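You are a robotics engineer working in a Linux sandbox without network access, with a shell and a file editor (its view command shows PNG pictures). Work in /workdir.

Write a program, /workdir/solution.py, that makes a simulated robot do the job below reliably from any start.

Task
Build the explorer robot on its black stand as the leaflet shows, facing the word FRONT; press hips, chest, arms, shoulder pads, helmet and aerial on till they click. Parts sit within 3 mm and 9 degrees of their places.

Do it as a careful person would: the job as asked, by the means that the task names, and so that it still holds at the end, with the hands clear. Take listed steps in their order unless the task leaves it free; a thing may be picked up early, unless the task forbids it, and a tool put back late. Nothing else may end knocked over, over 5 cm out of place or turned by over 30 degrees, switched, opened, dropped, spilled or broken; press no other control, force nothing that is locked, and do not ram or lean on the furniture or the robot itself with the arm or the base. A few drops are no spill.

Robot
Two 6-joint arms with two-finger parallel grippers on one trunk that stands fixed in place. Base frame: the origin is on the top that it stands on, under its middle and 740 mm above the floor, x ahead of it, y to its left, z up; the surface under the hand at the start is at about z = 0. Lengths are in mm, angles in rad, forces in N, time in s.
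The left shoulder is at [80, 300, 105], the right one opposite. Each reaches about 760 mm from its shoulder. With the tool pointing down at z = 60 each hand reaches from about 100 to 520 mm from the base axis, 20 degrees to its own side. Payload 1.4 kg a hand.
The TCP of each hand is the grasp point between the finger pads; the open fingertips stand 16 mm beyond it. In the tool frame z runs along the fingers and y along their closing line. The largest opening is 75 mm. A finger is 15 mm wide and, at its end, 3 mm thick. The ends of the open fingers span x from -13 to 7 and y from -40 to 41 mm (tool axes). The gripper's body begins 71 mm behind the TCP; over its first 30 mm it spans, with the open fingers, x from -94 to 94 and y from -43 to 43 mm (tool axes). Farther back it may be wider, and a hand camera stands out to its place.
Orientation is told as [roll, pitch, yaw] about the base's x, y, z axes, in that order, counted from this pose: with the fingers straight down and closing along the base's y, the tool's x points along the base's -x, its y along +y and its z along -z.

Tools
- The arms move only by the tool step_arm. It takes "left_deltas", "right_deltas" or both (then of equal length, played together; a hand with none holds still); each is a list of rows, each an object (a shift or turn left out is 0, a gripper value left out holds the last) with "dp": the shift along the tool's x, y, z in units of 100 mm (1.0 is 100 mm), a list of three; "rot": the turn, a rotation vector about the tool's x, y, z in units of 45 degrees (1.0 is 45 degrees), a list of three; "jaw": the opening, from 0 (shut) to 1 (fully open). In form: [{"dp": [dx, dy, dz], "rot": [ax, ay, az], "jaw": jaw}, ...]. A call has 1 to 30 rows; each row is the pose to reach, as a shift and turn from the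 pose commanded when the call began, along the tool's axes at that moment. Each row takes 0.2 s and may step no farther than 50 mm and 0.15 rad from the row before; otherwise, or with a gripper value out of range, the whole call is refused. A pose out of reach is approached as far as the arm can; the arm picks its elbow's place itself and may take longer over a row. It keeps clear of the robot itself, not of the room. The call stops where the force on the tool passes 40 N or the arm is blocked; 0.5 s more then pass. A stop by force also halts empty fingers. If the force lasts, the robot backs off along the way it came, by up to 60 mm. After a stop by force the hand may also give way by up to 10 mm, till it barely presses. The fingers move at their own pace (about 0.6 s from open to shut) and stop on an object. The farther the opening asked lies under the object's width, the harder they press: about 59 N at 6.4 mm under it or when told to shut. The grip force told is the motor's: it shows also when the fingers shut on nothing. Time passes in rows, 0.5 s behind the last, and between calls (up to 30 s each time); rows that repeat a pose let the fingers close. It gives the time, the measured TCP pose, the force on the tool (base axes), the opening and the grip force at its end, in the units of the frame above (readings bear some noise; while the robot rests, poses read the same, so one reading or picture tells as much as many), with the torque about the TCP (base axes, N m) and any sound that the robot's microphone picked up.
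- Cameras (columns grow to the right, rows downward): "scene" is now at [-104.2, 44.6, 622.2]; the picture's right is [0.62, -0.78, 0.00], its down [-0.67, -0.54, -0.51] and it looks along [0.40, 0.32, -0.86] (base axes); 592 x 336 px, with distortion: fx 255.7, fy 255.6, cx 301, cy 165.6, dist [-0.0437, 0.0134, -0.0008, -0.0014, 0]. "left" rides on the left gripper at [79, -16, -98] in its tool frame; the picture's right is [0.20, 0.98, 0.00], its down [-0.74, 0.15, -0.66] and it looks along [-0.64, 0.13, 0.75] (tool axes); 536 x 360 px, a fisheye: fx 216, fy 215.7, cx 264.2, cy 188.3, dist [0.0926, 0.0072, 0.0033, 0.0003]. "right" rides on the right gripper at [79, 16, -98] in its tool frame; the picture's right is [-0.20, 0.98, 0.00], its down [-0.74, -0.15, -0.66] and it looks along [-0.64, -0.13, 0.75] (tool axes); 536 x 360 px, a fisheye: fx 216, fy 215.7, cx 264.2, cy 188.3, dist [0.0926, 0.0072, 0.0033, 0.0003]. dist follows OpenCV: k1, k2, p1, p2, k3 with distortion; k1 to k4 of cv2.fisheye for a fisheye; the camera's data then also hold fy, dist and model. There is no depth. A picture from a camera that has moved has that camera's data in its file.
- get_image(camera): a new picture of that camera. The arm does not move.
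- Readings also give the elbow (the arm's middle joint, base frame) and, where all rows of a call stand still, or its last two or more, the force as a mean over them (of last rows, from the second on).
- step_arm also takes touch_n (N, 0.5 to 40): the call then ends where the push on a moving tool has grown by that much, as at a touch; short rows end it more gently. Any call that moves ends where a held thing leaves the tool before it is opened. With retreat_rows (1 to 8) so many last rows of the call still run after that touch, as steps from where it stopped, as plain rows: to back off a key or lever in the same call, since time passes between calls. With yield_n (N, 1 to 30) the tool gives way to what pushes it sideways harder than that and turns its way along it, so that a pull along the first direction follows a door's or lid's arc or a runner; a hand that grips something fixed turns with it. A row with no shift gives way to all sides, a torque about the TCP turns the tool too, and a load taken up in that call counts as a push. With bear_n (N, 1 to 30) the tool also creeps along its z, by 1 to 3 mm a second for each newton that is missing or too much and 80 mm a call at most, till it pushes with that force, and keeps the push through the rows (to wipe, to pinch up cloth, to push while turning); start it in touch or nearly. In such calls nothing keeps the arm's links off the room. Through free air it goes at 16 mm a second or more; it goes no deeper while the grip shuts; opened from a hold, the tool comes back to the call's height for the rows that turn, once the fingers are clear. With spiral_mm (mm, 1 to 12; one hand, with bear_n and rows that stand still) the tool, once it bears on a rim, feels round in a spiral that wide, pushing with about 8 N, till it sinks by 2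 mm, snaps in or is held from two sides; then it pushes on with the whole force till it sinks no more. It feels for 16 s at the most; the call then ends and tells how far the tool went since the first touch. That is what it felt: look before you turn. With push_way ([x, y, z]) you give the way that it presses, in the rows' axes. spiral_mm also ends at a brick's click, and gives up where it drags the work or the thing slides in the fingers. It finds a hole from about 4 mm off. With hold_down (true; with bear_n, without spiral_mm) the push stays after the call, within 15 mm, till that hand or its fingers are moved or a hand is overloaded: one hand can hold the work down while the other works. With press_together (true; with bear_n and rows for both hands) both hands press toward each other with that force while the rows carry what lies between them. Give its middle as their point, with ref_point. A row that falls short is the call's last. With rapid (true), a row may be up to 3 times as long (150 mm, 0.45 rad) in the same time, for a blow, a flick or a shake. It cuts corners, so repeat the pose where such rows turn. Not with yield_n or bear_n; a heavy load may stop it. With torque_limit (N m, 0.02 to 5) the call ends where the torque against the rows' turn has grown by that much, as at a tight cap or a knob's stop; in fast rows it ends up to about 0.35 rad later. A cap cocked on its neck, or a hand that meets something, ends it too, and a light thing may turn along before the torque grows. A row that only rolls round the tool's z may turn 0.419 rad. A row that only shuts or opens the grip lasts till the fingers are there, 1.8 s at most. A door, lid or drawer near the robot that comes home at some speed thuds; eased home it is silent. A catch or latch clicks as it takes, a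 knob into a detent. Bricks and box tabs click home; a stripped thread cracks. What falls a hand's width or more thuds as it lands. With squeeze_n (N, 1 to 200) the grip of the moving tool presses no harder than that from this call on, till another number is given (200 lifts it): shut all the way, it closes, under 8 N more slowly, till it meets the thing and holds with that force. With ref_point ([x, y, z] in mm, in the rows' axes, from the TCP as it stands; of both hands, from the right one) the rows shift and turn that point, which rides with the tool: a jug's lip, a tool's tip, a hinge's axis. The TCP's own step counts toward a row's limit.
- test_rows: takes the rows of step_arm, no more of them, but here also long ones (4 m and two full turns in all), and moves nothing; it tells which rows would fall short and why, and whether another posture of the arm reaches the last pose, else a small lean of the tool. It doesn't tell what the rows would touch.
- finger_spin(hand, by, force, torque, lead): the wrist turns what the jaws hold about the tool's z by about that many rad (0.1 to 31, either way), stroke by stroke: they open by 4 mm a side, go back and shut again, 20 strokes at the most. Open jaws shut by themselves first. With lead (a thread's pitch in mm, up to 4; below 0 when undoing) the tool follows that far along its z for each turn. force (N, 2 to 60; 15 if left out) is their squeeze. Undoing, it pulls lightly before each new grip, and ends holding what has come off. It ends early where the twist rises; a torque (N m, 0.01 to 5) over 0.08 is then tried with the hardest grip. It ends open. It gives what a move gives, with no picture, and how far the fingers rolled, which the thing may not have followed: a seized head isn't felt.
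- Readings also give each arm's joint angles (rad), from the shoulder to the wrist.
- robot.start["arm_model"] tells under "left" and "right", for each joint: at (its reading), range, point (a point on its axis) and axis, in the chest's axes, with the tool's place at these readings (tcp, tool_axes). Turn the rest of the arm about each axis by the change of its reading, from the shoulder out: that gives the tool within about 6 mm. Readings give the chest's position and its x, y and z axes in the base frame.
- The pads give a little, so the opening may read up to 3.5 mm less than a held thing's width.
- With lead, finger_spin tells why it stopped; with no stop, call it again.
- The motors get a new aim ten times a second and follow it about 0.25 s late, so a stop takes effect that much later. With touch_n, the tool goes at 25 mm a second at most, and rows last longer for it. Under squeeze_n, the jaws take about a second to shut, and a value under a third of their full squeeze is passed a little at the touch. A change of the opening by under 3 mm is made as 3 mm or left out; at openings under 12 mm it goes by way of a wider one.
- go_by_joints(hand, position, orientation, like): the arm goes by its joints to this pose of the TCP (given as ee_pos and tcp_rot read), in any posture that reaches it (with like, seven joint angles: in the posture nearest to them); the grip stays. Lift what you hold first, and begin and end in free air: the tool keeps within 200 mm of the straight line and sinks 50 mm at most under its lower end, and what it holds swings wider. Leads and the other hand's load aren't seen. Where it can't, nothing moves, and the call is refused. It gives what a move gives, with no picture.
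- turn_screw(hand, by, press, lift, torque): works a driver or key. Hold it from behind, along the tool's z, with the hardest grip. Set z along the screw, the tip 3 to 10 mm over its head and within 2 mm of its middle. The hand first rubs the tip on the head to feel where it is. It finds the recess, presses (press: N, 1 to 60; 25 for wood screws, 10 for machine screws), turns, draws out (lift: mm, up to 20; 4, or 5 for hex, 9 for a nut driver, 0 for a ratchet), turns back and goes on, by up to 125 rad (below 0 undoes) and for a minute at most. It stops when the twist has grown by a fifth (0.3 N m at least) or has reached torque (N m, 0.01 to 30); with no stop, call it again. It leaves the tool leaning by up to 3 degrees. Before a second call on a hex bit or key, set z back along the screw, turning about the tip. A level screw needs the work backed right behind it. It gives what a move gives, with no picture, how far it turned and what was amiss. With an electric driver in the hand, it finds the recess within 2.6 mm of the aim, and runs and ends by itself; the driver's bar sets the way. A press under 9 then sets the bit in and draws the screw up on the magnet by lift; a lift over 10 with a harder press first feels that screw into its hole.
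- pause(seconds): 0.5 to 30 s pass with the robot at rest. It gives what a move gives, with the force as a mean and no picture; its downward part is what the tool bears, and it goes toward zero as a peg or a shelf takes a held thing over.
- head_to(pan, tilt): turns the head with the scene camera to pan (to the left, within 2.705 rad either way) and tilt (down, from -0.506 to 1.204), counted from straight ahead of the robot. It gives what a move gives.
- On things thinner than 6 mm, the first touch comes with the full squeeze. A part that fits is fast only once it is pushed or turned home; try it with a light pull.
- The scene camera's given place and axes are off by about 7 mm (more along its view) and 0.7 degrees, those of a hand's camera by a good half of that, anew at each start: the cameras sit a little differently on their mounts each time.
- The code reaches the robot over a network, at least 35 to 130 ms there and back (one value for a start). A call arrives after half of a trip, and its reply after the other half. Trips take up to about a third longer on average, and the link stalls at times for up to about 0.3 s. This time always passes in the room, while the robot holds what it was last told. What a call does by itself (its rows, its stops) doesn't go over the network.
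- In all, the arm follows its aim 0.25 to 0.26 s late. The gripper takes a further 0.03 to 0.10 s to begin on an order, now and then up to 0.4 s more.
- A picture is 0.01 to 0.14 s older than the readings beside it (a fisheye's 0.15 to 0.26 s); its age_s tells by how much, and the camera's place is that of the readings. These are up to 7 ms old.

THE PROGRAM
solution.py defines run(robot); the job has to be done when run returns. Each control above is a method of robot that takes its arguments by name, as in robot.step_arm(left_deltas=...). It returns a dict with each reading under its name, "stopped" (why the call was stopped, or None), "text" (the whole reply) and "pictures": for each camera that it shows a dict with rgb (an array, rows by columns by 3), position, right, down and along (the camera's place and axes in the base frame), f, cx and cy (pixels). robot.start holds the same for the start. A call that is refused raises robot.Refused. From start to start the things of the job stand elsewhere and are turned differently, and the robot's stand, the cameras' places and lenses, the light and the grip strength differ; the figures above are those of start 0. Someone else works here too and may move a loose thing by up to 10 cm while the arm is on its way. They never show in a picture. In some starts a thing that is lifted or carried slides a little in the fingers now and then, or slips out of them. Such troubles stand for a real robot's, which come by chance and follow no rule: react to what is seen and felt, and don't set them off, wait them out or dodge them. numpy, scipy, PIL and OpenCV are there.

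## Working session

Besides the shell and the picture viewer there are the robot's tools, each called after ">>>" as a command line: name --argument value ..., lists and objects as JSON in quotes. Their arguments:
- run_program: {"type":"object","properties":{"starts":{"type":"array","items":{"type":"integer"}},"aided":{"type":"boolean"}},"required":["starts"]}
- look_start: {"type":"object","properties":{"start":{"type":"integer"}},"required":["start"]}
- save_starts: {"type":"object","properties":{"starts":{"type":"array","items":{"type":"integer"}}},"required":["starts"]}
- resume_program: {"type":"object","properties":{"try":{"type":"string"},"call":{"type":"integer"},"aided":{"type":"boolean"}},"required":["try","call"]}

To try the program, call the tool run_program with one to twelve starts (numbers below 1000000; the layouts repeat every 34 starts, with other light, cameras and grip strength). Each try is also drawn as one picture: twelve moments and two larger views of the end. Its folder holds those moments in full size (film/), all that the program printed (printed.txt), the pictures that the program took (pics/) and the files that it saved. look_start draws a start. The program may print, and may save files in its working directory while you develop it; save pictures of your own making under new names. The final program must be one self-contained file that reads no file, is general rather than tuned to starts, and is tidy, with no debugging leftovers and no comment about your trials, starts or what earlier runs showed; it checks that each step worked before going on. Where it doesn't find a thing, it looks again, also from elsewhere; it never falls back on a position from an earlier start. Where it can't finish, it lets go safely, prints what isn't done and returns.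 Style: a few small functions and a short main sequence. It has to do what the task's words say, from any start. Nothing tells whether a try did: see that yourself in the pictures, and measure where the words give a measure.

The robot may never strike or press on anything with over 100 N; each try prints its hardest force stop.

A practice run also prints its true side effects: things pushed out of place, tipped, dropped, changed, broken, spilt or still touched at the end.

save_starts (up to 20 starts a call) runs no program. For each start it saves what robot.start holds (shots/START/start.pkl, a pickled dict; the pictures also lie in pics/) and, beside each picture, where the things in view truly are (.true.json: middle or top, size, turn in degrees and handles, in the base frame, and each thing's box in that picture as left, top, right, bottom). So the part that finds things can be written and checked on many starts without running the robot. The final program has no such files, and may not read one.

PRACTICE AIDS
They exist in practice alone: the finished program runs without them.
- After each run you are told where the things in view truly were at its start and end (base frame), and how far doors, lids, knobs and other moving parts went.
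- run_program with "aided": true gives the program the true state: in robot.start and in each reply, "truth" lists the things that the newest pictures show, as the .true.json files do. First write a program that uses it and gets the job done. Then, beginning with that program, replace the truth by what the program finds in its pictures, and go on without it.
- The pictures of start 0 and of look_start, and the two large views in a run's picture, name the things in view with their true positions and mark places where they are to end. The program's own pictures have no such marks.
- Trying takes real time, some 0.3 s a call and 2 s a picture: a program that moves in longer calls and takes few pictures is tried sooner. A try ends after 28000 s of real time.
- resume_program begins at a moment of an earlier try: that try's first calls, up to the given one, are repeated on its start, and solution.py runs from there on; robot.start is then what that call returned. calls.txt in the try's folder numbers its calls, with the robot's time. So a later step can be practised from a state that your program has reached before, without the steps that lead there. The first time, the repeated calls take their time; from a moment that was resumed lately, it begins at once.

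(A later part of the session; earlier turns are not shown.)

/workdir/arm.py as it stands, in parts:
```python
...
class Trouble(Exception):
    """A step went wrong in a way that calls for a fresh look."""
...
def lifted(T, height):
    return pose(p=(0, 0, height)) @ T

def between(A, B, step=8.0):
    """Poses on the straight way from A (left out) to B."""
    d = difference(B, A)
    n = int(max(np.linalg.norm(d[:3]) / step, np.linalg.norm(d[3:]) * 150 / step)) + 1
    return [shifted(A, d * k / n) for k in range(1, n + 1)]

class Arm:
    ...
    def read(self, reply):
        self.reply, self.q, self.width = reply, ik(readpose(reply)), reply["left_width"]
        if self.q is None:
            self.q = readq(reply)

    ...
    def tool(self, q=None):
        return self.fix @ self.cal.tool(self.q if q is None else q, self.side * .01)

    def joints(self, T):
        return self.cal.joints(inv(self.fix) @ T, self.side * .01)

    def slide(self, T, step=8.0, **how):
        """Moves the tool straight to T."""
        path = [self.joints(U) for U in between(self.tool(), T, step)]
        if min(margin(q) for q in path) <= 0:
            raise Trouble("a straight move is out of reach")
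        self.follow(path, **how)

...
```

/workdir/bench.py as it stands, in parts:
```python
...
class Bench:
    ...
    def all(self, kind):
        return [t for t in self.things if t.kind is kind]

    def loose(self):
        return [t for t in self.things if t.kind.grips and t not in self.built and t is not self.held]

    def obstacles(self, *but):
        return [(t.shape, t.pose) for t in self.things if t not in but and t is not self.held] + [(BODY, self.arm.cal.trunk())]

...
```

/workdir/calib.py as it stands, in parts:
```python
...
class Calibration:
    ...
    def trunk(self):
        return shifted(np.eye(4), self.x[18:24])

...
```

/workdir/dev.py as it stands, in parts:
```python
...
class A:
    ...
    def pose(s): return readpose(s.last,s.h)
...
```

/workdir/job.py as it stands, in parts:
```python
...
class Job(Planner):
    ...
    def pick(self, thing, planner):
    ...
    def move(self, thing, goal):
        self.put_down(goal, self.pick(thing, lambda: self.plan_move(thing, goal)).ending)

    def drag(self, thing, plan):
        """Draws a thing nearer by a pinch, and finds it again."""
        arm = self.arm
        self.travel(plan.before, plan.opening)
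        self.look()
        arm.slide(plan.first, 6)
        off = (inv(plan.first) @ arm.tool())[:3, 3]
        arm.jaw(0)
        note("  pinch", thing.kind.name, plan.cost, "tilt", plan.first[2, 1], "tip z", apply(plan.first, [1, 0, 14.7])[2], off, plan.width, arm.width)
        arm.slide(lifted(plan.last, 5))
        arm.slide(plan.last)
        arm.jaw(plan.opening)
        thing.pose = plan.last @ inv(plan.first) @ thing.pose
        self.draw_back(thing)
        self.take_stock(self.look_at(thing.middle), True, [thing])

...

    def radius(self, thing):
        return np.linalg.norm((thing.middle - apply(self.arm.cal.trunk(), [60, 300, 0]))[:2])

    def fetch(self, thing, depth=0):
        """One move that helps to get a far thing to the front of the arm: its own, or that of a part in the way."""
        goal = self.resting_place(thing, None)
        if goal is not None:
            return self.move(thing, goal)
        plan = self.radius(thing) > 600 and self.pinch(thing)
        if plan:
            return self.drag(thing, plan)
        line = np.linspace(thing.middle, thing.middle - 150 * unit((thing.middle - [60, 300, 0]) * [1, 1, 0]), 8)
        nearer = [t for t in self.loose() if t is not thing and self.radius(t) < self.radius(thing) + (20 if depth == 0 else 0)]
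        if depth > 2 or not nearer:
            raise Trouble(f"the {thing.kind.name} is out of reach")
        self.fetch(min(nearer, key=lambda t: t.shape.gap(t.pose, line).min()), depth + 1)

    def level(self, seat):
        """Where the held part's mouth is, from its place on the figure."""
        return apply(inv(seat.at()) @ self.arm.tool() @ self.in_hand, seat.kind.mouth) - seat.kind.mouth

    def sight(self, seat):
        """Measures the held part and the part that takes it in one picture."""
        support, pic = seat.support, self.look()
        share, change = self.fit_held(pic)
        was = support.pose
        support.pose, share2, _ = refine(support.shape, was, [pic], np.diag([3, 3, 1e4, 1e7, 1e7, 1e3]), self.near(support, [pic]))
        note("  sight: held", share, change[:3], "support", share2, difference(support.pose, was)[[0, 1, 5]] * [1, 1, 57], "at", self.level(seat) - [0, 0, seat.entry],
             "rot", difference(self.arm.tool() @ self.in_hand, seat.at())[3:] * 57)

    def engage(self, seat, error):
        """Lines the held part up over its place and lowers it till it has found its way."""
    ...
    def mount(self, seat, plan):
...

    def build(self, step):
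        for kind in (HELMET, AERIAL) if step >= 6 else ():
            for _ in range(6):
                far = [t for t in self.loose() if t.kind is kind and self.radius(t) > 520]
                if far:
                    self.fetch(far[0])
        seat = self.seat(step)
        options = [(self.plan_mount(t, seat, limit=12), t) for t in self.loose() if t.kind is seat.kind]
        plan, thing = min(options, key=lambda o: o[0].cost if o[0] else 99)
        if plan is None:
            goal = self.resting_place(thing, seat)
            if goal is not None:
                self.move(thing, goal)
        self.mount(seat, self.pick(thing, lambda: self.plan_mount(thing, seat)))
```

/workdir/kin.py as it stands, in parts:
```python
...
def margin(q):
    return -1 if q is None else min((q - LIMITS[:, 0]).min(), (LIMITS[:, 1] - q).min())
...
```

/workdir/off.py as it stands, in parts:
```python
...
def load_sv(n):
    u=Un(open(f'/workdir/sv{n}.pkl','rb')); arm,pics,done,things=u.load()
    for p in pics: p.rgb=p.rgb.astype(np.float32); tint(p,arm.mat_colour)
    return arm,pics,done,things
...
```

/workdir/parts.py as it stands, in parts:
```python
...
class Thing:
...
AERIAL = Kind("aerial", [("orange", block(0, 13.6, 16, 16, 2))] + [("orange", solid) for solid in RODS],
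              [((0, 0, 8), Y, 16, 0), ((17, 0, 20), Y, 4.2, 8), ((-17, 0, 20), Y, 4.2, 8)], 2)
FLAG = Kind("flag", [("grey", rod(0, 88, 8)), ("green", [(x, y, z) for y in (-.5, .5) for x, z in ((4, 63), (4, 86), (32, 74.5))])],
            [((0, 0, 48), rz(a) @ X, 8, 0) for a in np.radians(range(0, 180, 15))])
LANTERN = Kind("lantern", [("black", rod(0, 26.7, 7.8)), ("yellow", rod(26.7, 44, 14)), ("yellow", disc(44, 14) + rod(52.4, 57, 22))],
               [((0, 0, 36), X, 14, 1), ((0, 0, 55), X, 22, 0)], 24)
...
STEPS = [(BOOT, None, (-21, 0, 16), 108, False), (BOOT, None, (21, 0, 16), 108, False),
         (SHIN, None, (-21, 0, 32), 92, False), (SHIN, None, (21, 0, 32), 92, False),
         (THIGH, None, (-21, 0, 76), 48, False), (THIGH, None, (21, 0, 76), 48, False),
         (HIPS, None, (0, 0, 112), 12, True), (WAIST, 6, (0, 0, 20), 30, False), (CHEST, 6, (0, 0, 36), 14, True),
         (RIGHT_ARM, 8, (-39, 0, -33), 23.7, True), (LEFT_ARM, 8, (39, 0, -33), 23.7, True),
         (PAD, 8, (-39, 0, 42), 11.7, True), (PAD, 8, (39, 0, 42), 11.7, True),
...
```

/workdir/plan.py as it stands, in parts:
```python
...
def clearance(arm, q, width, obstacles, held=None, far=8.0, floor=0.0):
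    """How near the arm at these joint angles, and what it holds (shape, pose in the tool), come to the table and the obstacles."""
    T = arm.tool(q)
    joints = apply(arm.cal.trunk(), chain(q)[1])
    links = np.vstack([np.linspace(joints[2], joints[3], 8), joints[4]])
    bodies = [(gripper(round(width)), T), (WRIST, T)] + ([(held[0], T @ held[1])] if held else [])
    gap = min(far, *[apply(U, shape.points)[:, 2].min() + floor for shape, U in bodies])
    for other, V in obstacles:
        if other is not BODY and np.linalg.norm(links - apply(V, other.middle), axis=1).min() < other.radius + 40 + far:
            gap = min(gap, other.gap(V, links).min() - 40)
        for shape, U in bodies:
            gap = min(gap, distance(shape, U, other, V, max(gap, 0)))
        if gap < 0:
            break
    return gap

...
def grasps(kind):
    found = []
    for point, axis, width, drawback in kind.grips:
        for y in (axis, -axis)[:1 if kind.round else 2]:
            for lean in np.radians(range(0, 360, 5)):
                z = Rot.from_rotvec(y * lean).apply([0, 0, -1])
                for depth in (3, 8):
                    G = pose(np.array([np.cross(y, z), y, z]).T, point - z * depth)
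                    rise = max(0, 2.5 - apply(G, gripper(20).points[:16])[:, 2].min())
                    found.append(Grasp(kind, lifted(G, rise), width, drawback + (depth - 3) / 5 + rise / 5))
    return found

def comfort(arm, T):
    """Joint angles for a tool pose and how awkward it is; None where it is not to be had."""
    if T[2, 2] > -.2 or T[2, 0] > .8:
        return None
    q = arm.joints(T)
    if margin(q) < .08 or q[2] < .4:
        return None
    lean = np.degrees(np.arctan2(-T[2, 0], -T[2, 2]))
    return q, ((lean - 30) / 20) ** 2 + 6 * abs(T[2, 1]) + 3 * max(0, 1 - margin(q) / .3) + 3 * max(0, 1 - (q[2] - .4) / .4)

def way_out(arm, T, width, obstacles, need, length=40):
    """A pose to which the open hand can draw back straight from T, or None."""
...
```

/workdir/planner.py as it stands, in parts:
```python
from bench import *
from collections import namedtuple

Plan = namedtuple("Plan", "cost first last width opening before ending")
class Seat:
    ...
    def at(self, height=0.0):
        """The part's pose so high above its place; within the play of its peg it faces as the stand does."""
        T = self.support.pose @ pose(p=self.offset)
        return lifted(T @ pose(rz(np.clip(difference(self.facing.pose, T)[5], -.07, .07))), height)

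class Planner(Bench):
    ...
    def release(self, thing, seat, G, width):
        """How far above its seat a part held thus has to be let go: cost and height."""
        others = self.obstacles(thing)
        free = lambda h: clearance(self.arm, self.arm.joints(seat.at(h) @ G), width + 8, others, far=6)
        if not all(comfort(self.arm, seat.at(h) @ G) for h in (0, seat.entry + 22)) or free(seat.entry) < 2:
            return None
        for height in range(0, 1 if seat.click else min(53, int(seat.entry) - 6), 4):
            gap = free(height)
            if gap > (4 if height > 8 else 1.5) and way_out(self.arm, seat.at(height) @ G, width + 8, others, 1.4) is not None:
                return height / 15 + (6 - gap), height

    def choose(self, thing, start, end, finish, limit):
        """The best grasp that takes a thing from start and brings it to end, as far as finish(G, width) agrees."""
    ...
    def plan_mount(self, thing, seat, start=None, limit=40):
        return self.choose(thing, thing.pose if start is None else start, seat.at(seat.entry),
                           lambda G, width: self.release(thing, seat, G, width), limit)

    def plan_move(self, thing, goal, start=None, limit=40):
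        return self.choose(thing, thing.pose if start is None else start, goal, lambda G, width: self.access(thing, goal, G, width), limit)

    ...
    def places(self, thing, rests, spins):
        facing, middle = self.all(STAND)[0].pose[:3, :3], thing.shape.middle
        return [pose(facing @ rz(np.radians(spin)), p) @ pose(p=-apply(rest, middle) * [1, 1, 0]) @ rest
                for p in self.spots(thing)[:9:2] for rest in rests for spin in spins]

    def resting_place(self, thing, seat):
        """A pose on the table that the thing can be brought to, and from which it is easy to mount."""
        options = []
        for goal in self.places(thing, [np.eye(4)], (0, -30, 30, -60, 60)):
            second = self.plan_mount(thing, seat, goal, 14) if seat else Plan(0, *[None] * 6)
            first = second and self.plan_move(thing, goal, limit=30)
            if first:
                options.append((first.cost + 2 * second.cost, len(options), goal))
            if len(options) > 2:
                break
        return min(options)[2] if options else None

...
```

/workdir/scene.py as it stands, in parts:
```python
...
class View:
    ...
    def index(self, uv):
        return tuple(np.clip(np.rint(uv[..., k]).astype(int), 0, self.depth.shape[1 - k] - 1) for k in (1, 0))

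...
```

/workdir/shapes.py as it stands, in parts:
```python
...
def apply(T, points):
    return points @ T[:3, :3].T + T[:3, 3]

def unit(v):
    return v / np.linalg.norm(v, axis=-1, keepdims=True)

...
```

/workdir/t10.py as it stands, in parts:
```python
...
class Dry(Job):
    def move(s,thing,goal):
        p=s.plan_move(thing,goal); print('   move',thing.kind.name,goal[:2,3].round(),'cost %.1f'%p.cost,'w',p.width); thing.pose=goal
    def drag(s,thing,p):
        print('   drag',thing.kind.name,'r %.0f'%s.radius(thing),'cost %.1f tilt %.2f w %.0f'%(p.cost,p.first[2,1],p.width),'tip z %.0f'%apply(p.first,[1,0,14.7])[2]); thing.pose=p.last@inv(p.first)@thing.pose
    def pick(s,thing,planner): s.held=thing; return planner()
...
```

View /workdir/v/a.png

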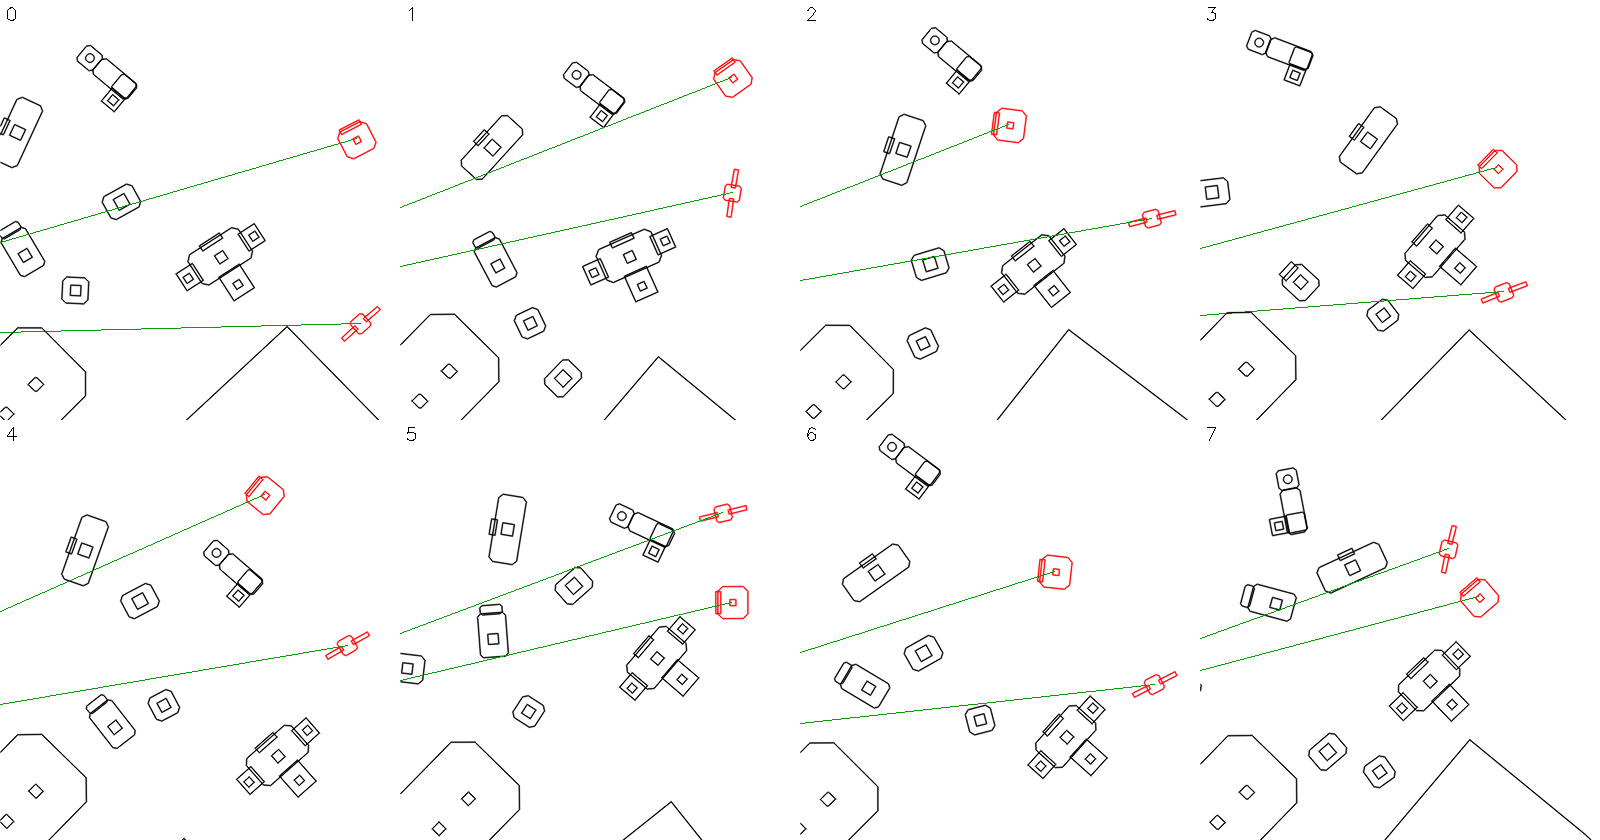

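```bash
cd /workdir && cat > t30.py <<'EOF'
from off import *
arm,pics,done,things=load_sv(5)
st=next(t for t in things if t.kind is STAND)
S=st.pose@pose(p=(0,0,224))
for g in grasps(AERIAL):
    if g.drawback<3:
        r=[arm.joints(lifted(S,h)@g.G) for h in (0,30)]
        if all(margin(q)>0.02 for q in r) and comfort(arm,S@g.G):
            T=S@g.G; print(round(np.degrees(np.arccos(-T[2,2]))),g.G[:3,3],g.fits,'%.1f'%g.drawback,[round(margin(q),2) for q in r],r[1],'%.1f'%comfort(arm,S@g.G)[1])
EOF
python t30.py
```

```text
40 [ 5.14  0.   16.24] True 1.4 [np.float64(0.09), np.float64(0.04)] [ 0.49  0.21  1.29  1.5   2.22 -1.97] 14.4
45 [ 5.66  0.   16.43] True 1.6 [np.float64(0.09), np.float64(0.09)] [ 0.52  0.18  1.38  1.42  2.31 -1.97] 16.1
50 [ 6.13  0.   16.52] True 1.7 [np.float64(0.09), np.float64(0.09)] [ 0.54  0.15  1.47  1.34  2.39 -1.97] 18.1
75 [ 2.9   0.   12.39] True 0.7 [np.float64(0.35), np.float64(0.35)] [0.51 0.03 1.64 0.79 2.75 0.73] 5.1
75 [ 7.73  0.   12.39] True 1.5 [np.float64(0.34), np.float64(0.34)] [0.52 0.03 1.64 0.82 2.76 0.75] 5.1
70 [ 2.82  0.   13.45] True 0.9 [np.float64(0.43), np.float64(0.43)] [0.49 0.08 1.52 0.98 2.68 0.82] 4.0
70 [ 7.52  0.   13.45] True 1.5 [np.float64(0.42), np.float64(0.42)] [0.5  0.08 1.51 1.   2.68 0.85] 4.0
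65 [ 2.72  0.   14.42] True 1.0 [np.float64(0.51), np.float64(0.41)] [0.46 0.12 1.4  1.12 2.59 0.88] 3.1
65 [ 7.25  0.   14.42] True 1.6 [np.float64(0.51), np.float64(0.39)] [0.47 0.12 1.4  1.15 2.6  0.9 ] 3.1
60 [ 2.6   0.   15.31] True 1.2 [np.float64(0.42), np.float64(0.29)] [0.43 0.17 1.29 1.25 2.51 0.91] 2.2
60 [ 6.93  0.   15.31] True 1.7 [np.float64(0.4), np.float64(0.27)] [0.44 0.17 1.28 1.27 2.51 0.93] 2.2
55 [ 2.46  0.   16.09] True 1.3 [np.float64(0.31), np.float64(0.17)] [0.4  0.22 1.17 1.36 2.42 0.93] 1.6
55 [ 6.55  0.   16.09] True 1.7 [np.float64(0.3), np.float64(0.16)] [0.41 0.22 1.17 1.37 2.43 0.95] 1.6
50 [ 2.3   0.   16.78] True 1.4 [np.float64(0.22), np.float64(0.07)] [0.37 0.28 1.04 1.47 2.33 0.94] 1.8
50 [ 6.13  0.   16.78] True 1.7 [np.float64(0.21), np.float64(0.06)] [0.38 0.28 1.05 1.48 2.34 0.96] 1.9
```

```bash
cd /workdir && python - <<'EOF'
s=open('parts.py').read()
s=s.replace("[((0, 0, 8), Y, 16, 0), ((17, 0, 20), Y, 4.2, 8), ((-17, 0, 20), Y, 4.2, 8)], 2)","[((0, 0, 8), Y, 16, 0), ((0, 0, 14.5), Y, 16, 1)], 2)")
open('parts.py','w').write(s)
s=open('plan.py').read()
s=s.replace("range(0, 360, 5)","range(0, 360, 4)").replace("if margin(q) < .08 or q[2] < .4:","if margin(q) < .06 or q[2] < .4:")
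s=s.replace("other.radius + 40 + far","other.radius + 45 + far").replace("links).min() - 40)","links).min() - 45)")
open('plan.py','w').write(s)
s=open('planner.py').read()
s=s.replace("(0, seat.entry + 22)","(0, seat.entry + 16)")
a=s.index("    def resting_place")
s=s[:a]+'''    def imagined(self, steps, thing, alone=False):
        """The bench as it will be when so many steps are done; if alone, without loose parts but this thing."""
        twin = copy.copy(self)
        twin.things, twin.built = list(self.things), list(self.built)
        for step in range(len(self.built), steps):
            part = Thing(STEPS[step][0], twin.seat(step).at())
            used = [t for t in twin.loose() if t.kind is part.kind and t is not thing][:1]
            twin.things = [t for t in twin.things if t not in used] + [part]
            twin.built.append(part)
        twin.things = [t for t in twin.things if not alone or t is thing or t not in twin.loose()]
        return twin

    def turn_of(self, thing):
        return next(k for k in range(len(self.built), len(STEPS)) if STEPS[k][0] is thing.kind)

    def resting_place(self, thing):
        """A pose on the table that the thing can be brought to, and from which it will be easy to mount."""
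        later, options = self.imagined(self.turn_of(thing), thing), []
        seat = later.seat(len(later.built))
        for goal in self.places(thing, [np.eye(4)] * (thing.kind not in (FLAG, LANTERN)), (0, -30, 30, -60, 60)):
            second = later.plan_mount(thing, seat, goal, 16)
            first = second and self.plan_move(thing, goal, limit=30)
            if first:
                options.append((first.cost + 2 * second.cost, len(options), goal))
            if len(options) > 3:
                break
        return min(options)[2] if options else None

    def radius(self, thing):
        return np.linalg.norm((thing.middle - apply(self.arm.cal.trunk(), [60, 300, 0]))[:2])

    def way_to(self, thing, limit=14):
        """A grasp that lifts the thing, or else a pinch that draws it nearer."""
        return self.choose(thing, thing.pose, thing.pose, lambda G, width: (0, 0), limit) or (self.radius(thing) > 600 and self.pinch(thing, limit))

    def pinch(self, thing, limit):
        """A pinch at the very end of the arm's reach; the plan's last pose is where the tool draws the thing to."""
        arm, options = self.arm, []
        x, y, _ = thing.middle - apply(arm.cal.trunk(), [60, 300, 0])
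        filling = apply(thing.pose, thing.kind.inside)
        for slant, lean, twist in itertools.product((0, -7, 7, -14, 14), range(44, 68, 3), range(0, -36, -5)):
            R = tool(np.degrees(np.arctan2(y, x)) + slant, lean) @ rz(np.radians(twist))
            for height in range(8, 34, 3):
                for ahead in range(10, -24, -2):
                    T = pose(R, thing.middle * [1, 1, 0] + ahead * unit(R[:, 2] * [1, 1, 0]) + height * Z - R @ [1, 0, 14.7])
                    q = arm.joints(T)
                    if q is not None and q[2] > .38:
                        local = apply(inv(T), filling)
                        caught = local[(np.abs(local[:, 0]) < 4.5) & (np.abs(local[:, 2] - 3) < 10)]
                        if len(caught) > 30 and margin(q) > .05:
                            low, high = np.percentile(caught, [3, 97], axis=0)
                            cost = max(0, 15 - (high - low)[2]) + 12 * abs(R[2, 1]) + max(0, 8 - (high - low)[0]) + abs(slant) / 14
                            options.append((cost, len(options), T @ pose(p=Y * (low + high)[1] / 2), (high - low)[1]))
                        break
        for cost, _, T, width in sorted(o for o in options if o[0] < limit):
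            q, opening, end = arm.joints(T), width + 20, pose(p=-55 * unit(T[:3, 2] * [1, 1, 0])) @ T
            if margin(q) > .05 and q[2] > .36 and clearance(arm, q, opening, self.obstacles(), far=2.1) > 2:
                path = [arm.joints(U) for U in between(T, lifted(end, 5), 14)]
                before = way_out(arm, T, opening, self.obstacles(), 2)
                if before is not None and all(clearance(arm, q, opening, self.obstacles(thing), far=3.1, floor=2) > 3 for q in path):
                    return Plan(cost, inv(thing.pose) @ T, inv(thing.pose) @ end, width, opening, before, None)

    def blocker(self, thing):
        """The nearest loose part that keeps the hand from a thing."""
        plan = self.imagined(len(self.built), thing, True).way_to(thing, 25)
        poses = [thing.pose @ plan.first, thing.pose @ plan.last, plan.before] if plan else []
        blockers = [t for t in self.loose() if t is not thing
                    and any(clearance(self.arm, self.arm.joints(T), plan.opening, [(t.shape, t.pose)], floor=20) < 6 for T in poses)]
        return min(blockers, key=self.radius, default=None)
'''
s=s.replace("from collections import namedtuple","from collections import namedtuple\nimport itertools")
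open('planner.py','w').write(s)

s=open('job.py').read()
a=s.index("    def radius"); b=s.index("    def level")
s=s[:a]+'''    def fetch(self, thing, depth=0):
        """One move that helps to get a thing to a handy place: its own, or that of a part in the way."""
        plan = self.way_to(thing)
        blocker = None if plan or depth > 2 else self.blocker(thing)
        if blocker:
            return self.fetch(blocker, depth + 1)
        plan = plan or self.way_to(thing, 25)
        if not plan:
            raise Trouble(f"the {thing.kind.name} is out of reach")
        if plan.ending is None:
            return self.drag(thing, plan)
        goal = self.resting_place(thing)
        if goal is None:
            raise Trouble(f"there is no place for the {thing.kind.name}")
        self.move(thing, goal)

    def look_ahead(self):
        """Fetches far parts that the figure, grown by the next step, would put out of the arm's reach."""
        step = len(self.built)
        for kind in {t.kind for t in self.loose()} - {STEPS[step][0]} if step > 5 else ():
            for _ in range(6):
                far = [t for t in self.loose() if t.kind is kind and self.radius(t) > 480
                       and not self.imagined(step + 1, t, True).way_to(t, 10)]
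                if not far:
                    break
                self.fetch(far[0])

'''+s[b:]
a=s.index("    def build")
s=s[:a]+'''    def build(self, step):
        self.look_ahead()
        seat = self.seat(step)
        for limit in (12, 16, 16, 30, 30):
            options = [(self.plan_mount(t, seat, limit=limit), t) for t in self.loose() if t.kind is seat.kind]
            plan, thing = min(options, key=lambda o: o[0].cost if o[0] else 99)
            if plan:
                break
            self.fetch(thing)
        self.mount(seat, self.pick(thing, lambda: self.plan_mount(thing, seat)))
'''
s=s.replace('''        arm.slide(plan.first, 6)
        off = (inv(plan.first) @ arm.tool())[:3, 3]''','''        first, last = thing.pose @ plan.first, thing.pose @ plan.last
        arm.slide(first, 6)
        off = (inv(first) @ arm.tool())[:3, 3]''')
s=s.replace('''plan.first[2, 1], "tip z", apply(plan.first,''','''first[2, 1], "tip z", apply(first,''')
s=s.replace("arm.slide(lifted(plan.last, 5))\n        arm.slide(plan.last)","arm.slide(lifted(last, 5))\n        arm.slide(last)")
s=s.replace("thing.pose = plan.last @ inv(plan.first) @ thing.pose","thing.pose = last @ inv(plan.first)")
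open('job.py','w').write(s)
s=open('t10.py').read()
s=s.replace("p.first[2,1]","(thing.pose@p.first)[2,1]").replace("apply(p.first,","apply(thing.pose@p.first,").replace("thing.pose=p.last@inv(p.first)@thing.pose","thing.pose=thing.pose@p.last@inv(p.first)")
s=s.replace("print('   move',","print('  ',len(s.built),'move',").replace("print('   drag',","print('  ',len(s.built),'drag',")
open('t10.py','w').write(s)
EOF
timeout 500 python -u t10.py 0 1 2 3 > /tmp/a.txt &  timeout 500 python -u t10.py 4 5 6 7 > /tmp/b.txt; wait; paste /tmp/a.txt /tmp/b.txt | expand -t 90 | tr -s ' '
```

```text
start 0 start 4
 6 move chest [308. 391.] cost 1.0 w 38 8 drag chest r 625 cost 1.7 tilt -0.06 w 51 tip z 17
 6 drag aerial r 700 cost 16.6 tilt -0.43 w 7 tip z 13 10 move left arm [330. 361.] cost 1.0 w 35
 6 drag aerial r 647 cost 12.1 tilt -0.18 w 13 tip z 10 11 move shoulder pad [324. 341.] cost 2.7 w 20
 10 move left arm [360. 333.] cost 1.0 w 35 12 move shoulder pad [324. 341.] cost 1.8 w 20
 11 move aerial [346. 352.] cost 8.6 w 16 16 helmet cost 10.1 w 32 lean 52 at [ 6. -1. 20.] rel 0 yaw 47
 12 move shoulder pad [277. 285.] cost 1.8 w 20 17 drag aerial r 696 cost 4.0 tilt -0.00 w 13 tip z 8
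 16 drag helmet r 724 cost 5.3 tilt -0.44 w 26 tip z 21 17 drag aerial r 641 cost 6.3 tilt -0.00 w 14 tip z 8
 16 helmet cost 9.6 w 32 lean 52 at [ 6. -1. 20.] rel 0 yaw 42 17 aerial cost 8.4 w 16 lean 44 at [ 6. 0. 20.] rel 0 yaw 47
 17 aerial cost 8.6 w 16 lean 44 at [ 6. 0. 20.] rel 0 yaw 42 t 120
 t 170 start 5
start 1 1 boot cost 9.1 w 28 lean 16 at [ 0. -2. 18.] rel 52 yaw -47
 11 move shoulder pad [314. 391.] cost 8.3 w 20 9 move right arm [309. 291.] cost 5.4 w 18
 12 move shoulder pad [324. 354.] cost 1.8 w 20 10 left arm cost 10.3 w 18 lean 32 at [20. 0. 43.] rel 0 yaw 43
 16 drag helmet r 721 cost 4.3 tilt -0.36 w 29 tip z 17 12 move shoulder pad [314. 314.] cost 1.8 w 20
 16 helmet cost 9.5 w 32 lean 52 at [ 6. -1. 20.] rel 0 yaw 46 16 drag helmet r 690 cost 0.0 tilt -0.00 w 29 tip z 8
 17 drag aerial r 688 cost 0.0 tilt -0.00 w 40 tip z 14 17 drag aerial r 707 cost 3.3 tilt -0.07 w 7 tip z 11
 17 drag aerial r 633 cost 0.0 tilt 0.00 w 37 tip z 11 17 aerial cost 10.1 w 16 lean 52 at [ 6. 0. 19.] rel 0 yaw 43
 FAIL 17 Trouble('the aerial is out of reach') FAIL 18 Trouble('there is no place for the flag')
 t 141 t 145
start 2 start 6
 10 left arm cost 10.6 w 18 lean 24 at [19. 0. 43.] rel 0 yaw 43 12 move shoulder pad [338. 354.] cost 1.8 w 20
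 12 move shoulder pad [341. 349.] cost 1.8 w 20 17 drag aerial r 698 cost 4.1 tilt -0.07 w 16 tip z 11
 17 drag aerial r 702 cost 4.2 tilt -0.07 w 13 tip z 11 17 drag aerial r 645 cost 6.4 tilt 0.00 w 14 tip z 8
 17 aerial cost 9.0 w 16 lean 48 at [ 6. 0. 20.] rel 0 yaw 43 17 aerial cost 8.0 w 16 lean 40 at [ 2. 0. 18.] rel 0 yaw 44
 t 96 t 76
start 3 start 7
 9 drag aerial r 645 cost 6.6 tilt 0.00 w 15 tip z 8 10 move left arm [353. 334.] cost 0.5 w 18
 10 move left arm [344. 331.] cost 1.0 w 35 12 move shoulder pad [338. 352.] cost 1.8 w 20
 12 move shoulder pad [328. 349.] cost 2.9 w 28 16 helmet cost 8.8 w 32 lean 48 at [ 6. -1. 20.] rel 0 yaw 44
 16 move aerial [328. 349.] cost 2.2 w 16 17 drag aerial r 625 cost 0.5 tilt -0.00 w 32 tip z 11
 16 helmet cost 10.9 w 32 lean 52 at [ 6. -1. 20.] rel 0 yaw 47 17 aerial cost 9.1 w 16 lean 48 at [ 6. 0. 20.] rel 0 yaw 44
 17 aerial cost 8.6 w 16 lean 44 at [ 6. 0. 20.] rel 0 yaw 47 t 70
 t 91 
```

```bash
cd /workdir; ls; wc -l kin.py cam.py calib.py shapes.py fit.py parts.py scene.py arm.py plan.py bench.py planner.py job.py devrun.py
```

```text
__pycache__
arm.py
base.py
bench.py
calib.py
cam.py
colours.pkl
dev.py
devrun.py
ffit.py
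fit.py
g6.pkl
job.py
job_old.py
kin.py
kin0.py
lg.py
look.py
m_aerial.pkl
m_backpack.pkl
m_boot.pkl
m_chest.pkl
m_finger.pkl
m_flag.pkl
m_helmet.pkl
m_hip.pkl
m_lantern.pkl
m_larm.pkl
m_pad.pkl
m_rack.pkl
m_rarm.pkl
m_shin.pkl
m_stand.pkl
m_tank.pkl
m_thigh.pkl
m_waist.pkl
mfit.py
mods.py
mont.py
off.py
parts.py
pics
plan.py
planner.py
posed_006_start1.pkl
posed_012_start0.pkl
posed_012_start2.pkl
pr.sh
runs
scene.py
shapes.py
shots
show.py
solution.py
start0
sv0.pkl
sv1.pkl
sv2.pkl
sv3.pkl
sv4.pkl
sv5.pkl
sv6.pkl
sv7.pkl
t1.py
t10.py
t11.py
t12.py
t13.py
t14.py
t15.py
t16.py
t2.py
t20.py
t21.py
t22.py
t23.py
t24.py
t25.py
t26.py
t27.py
t28.py
t29.py
t3.py
t30.py
t4.py
t5.py
t6.py
t7.py
t8.py
t9.py
util.py
v
   60 kin.py
  112 cam.py
   93 calib.py
  112 shapes.py
  114 fit.py
  118 parts.py
  206 scene.py
  209 arm.py
  110 plan.py
  108 bench.py
  159 planner.py
  237 job.py
   62 devrun.py
 1700 total
```

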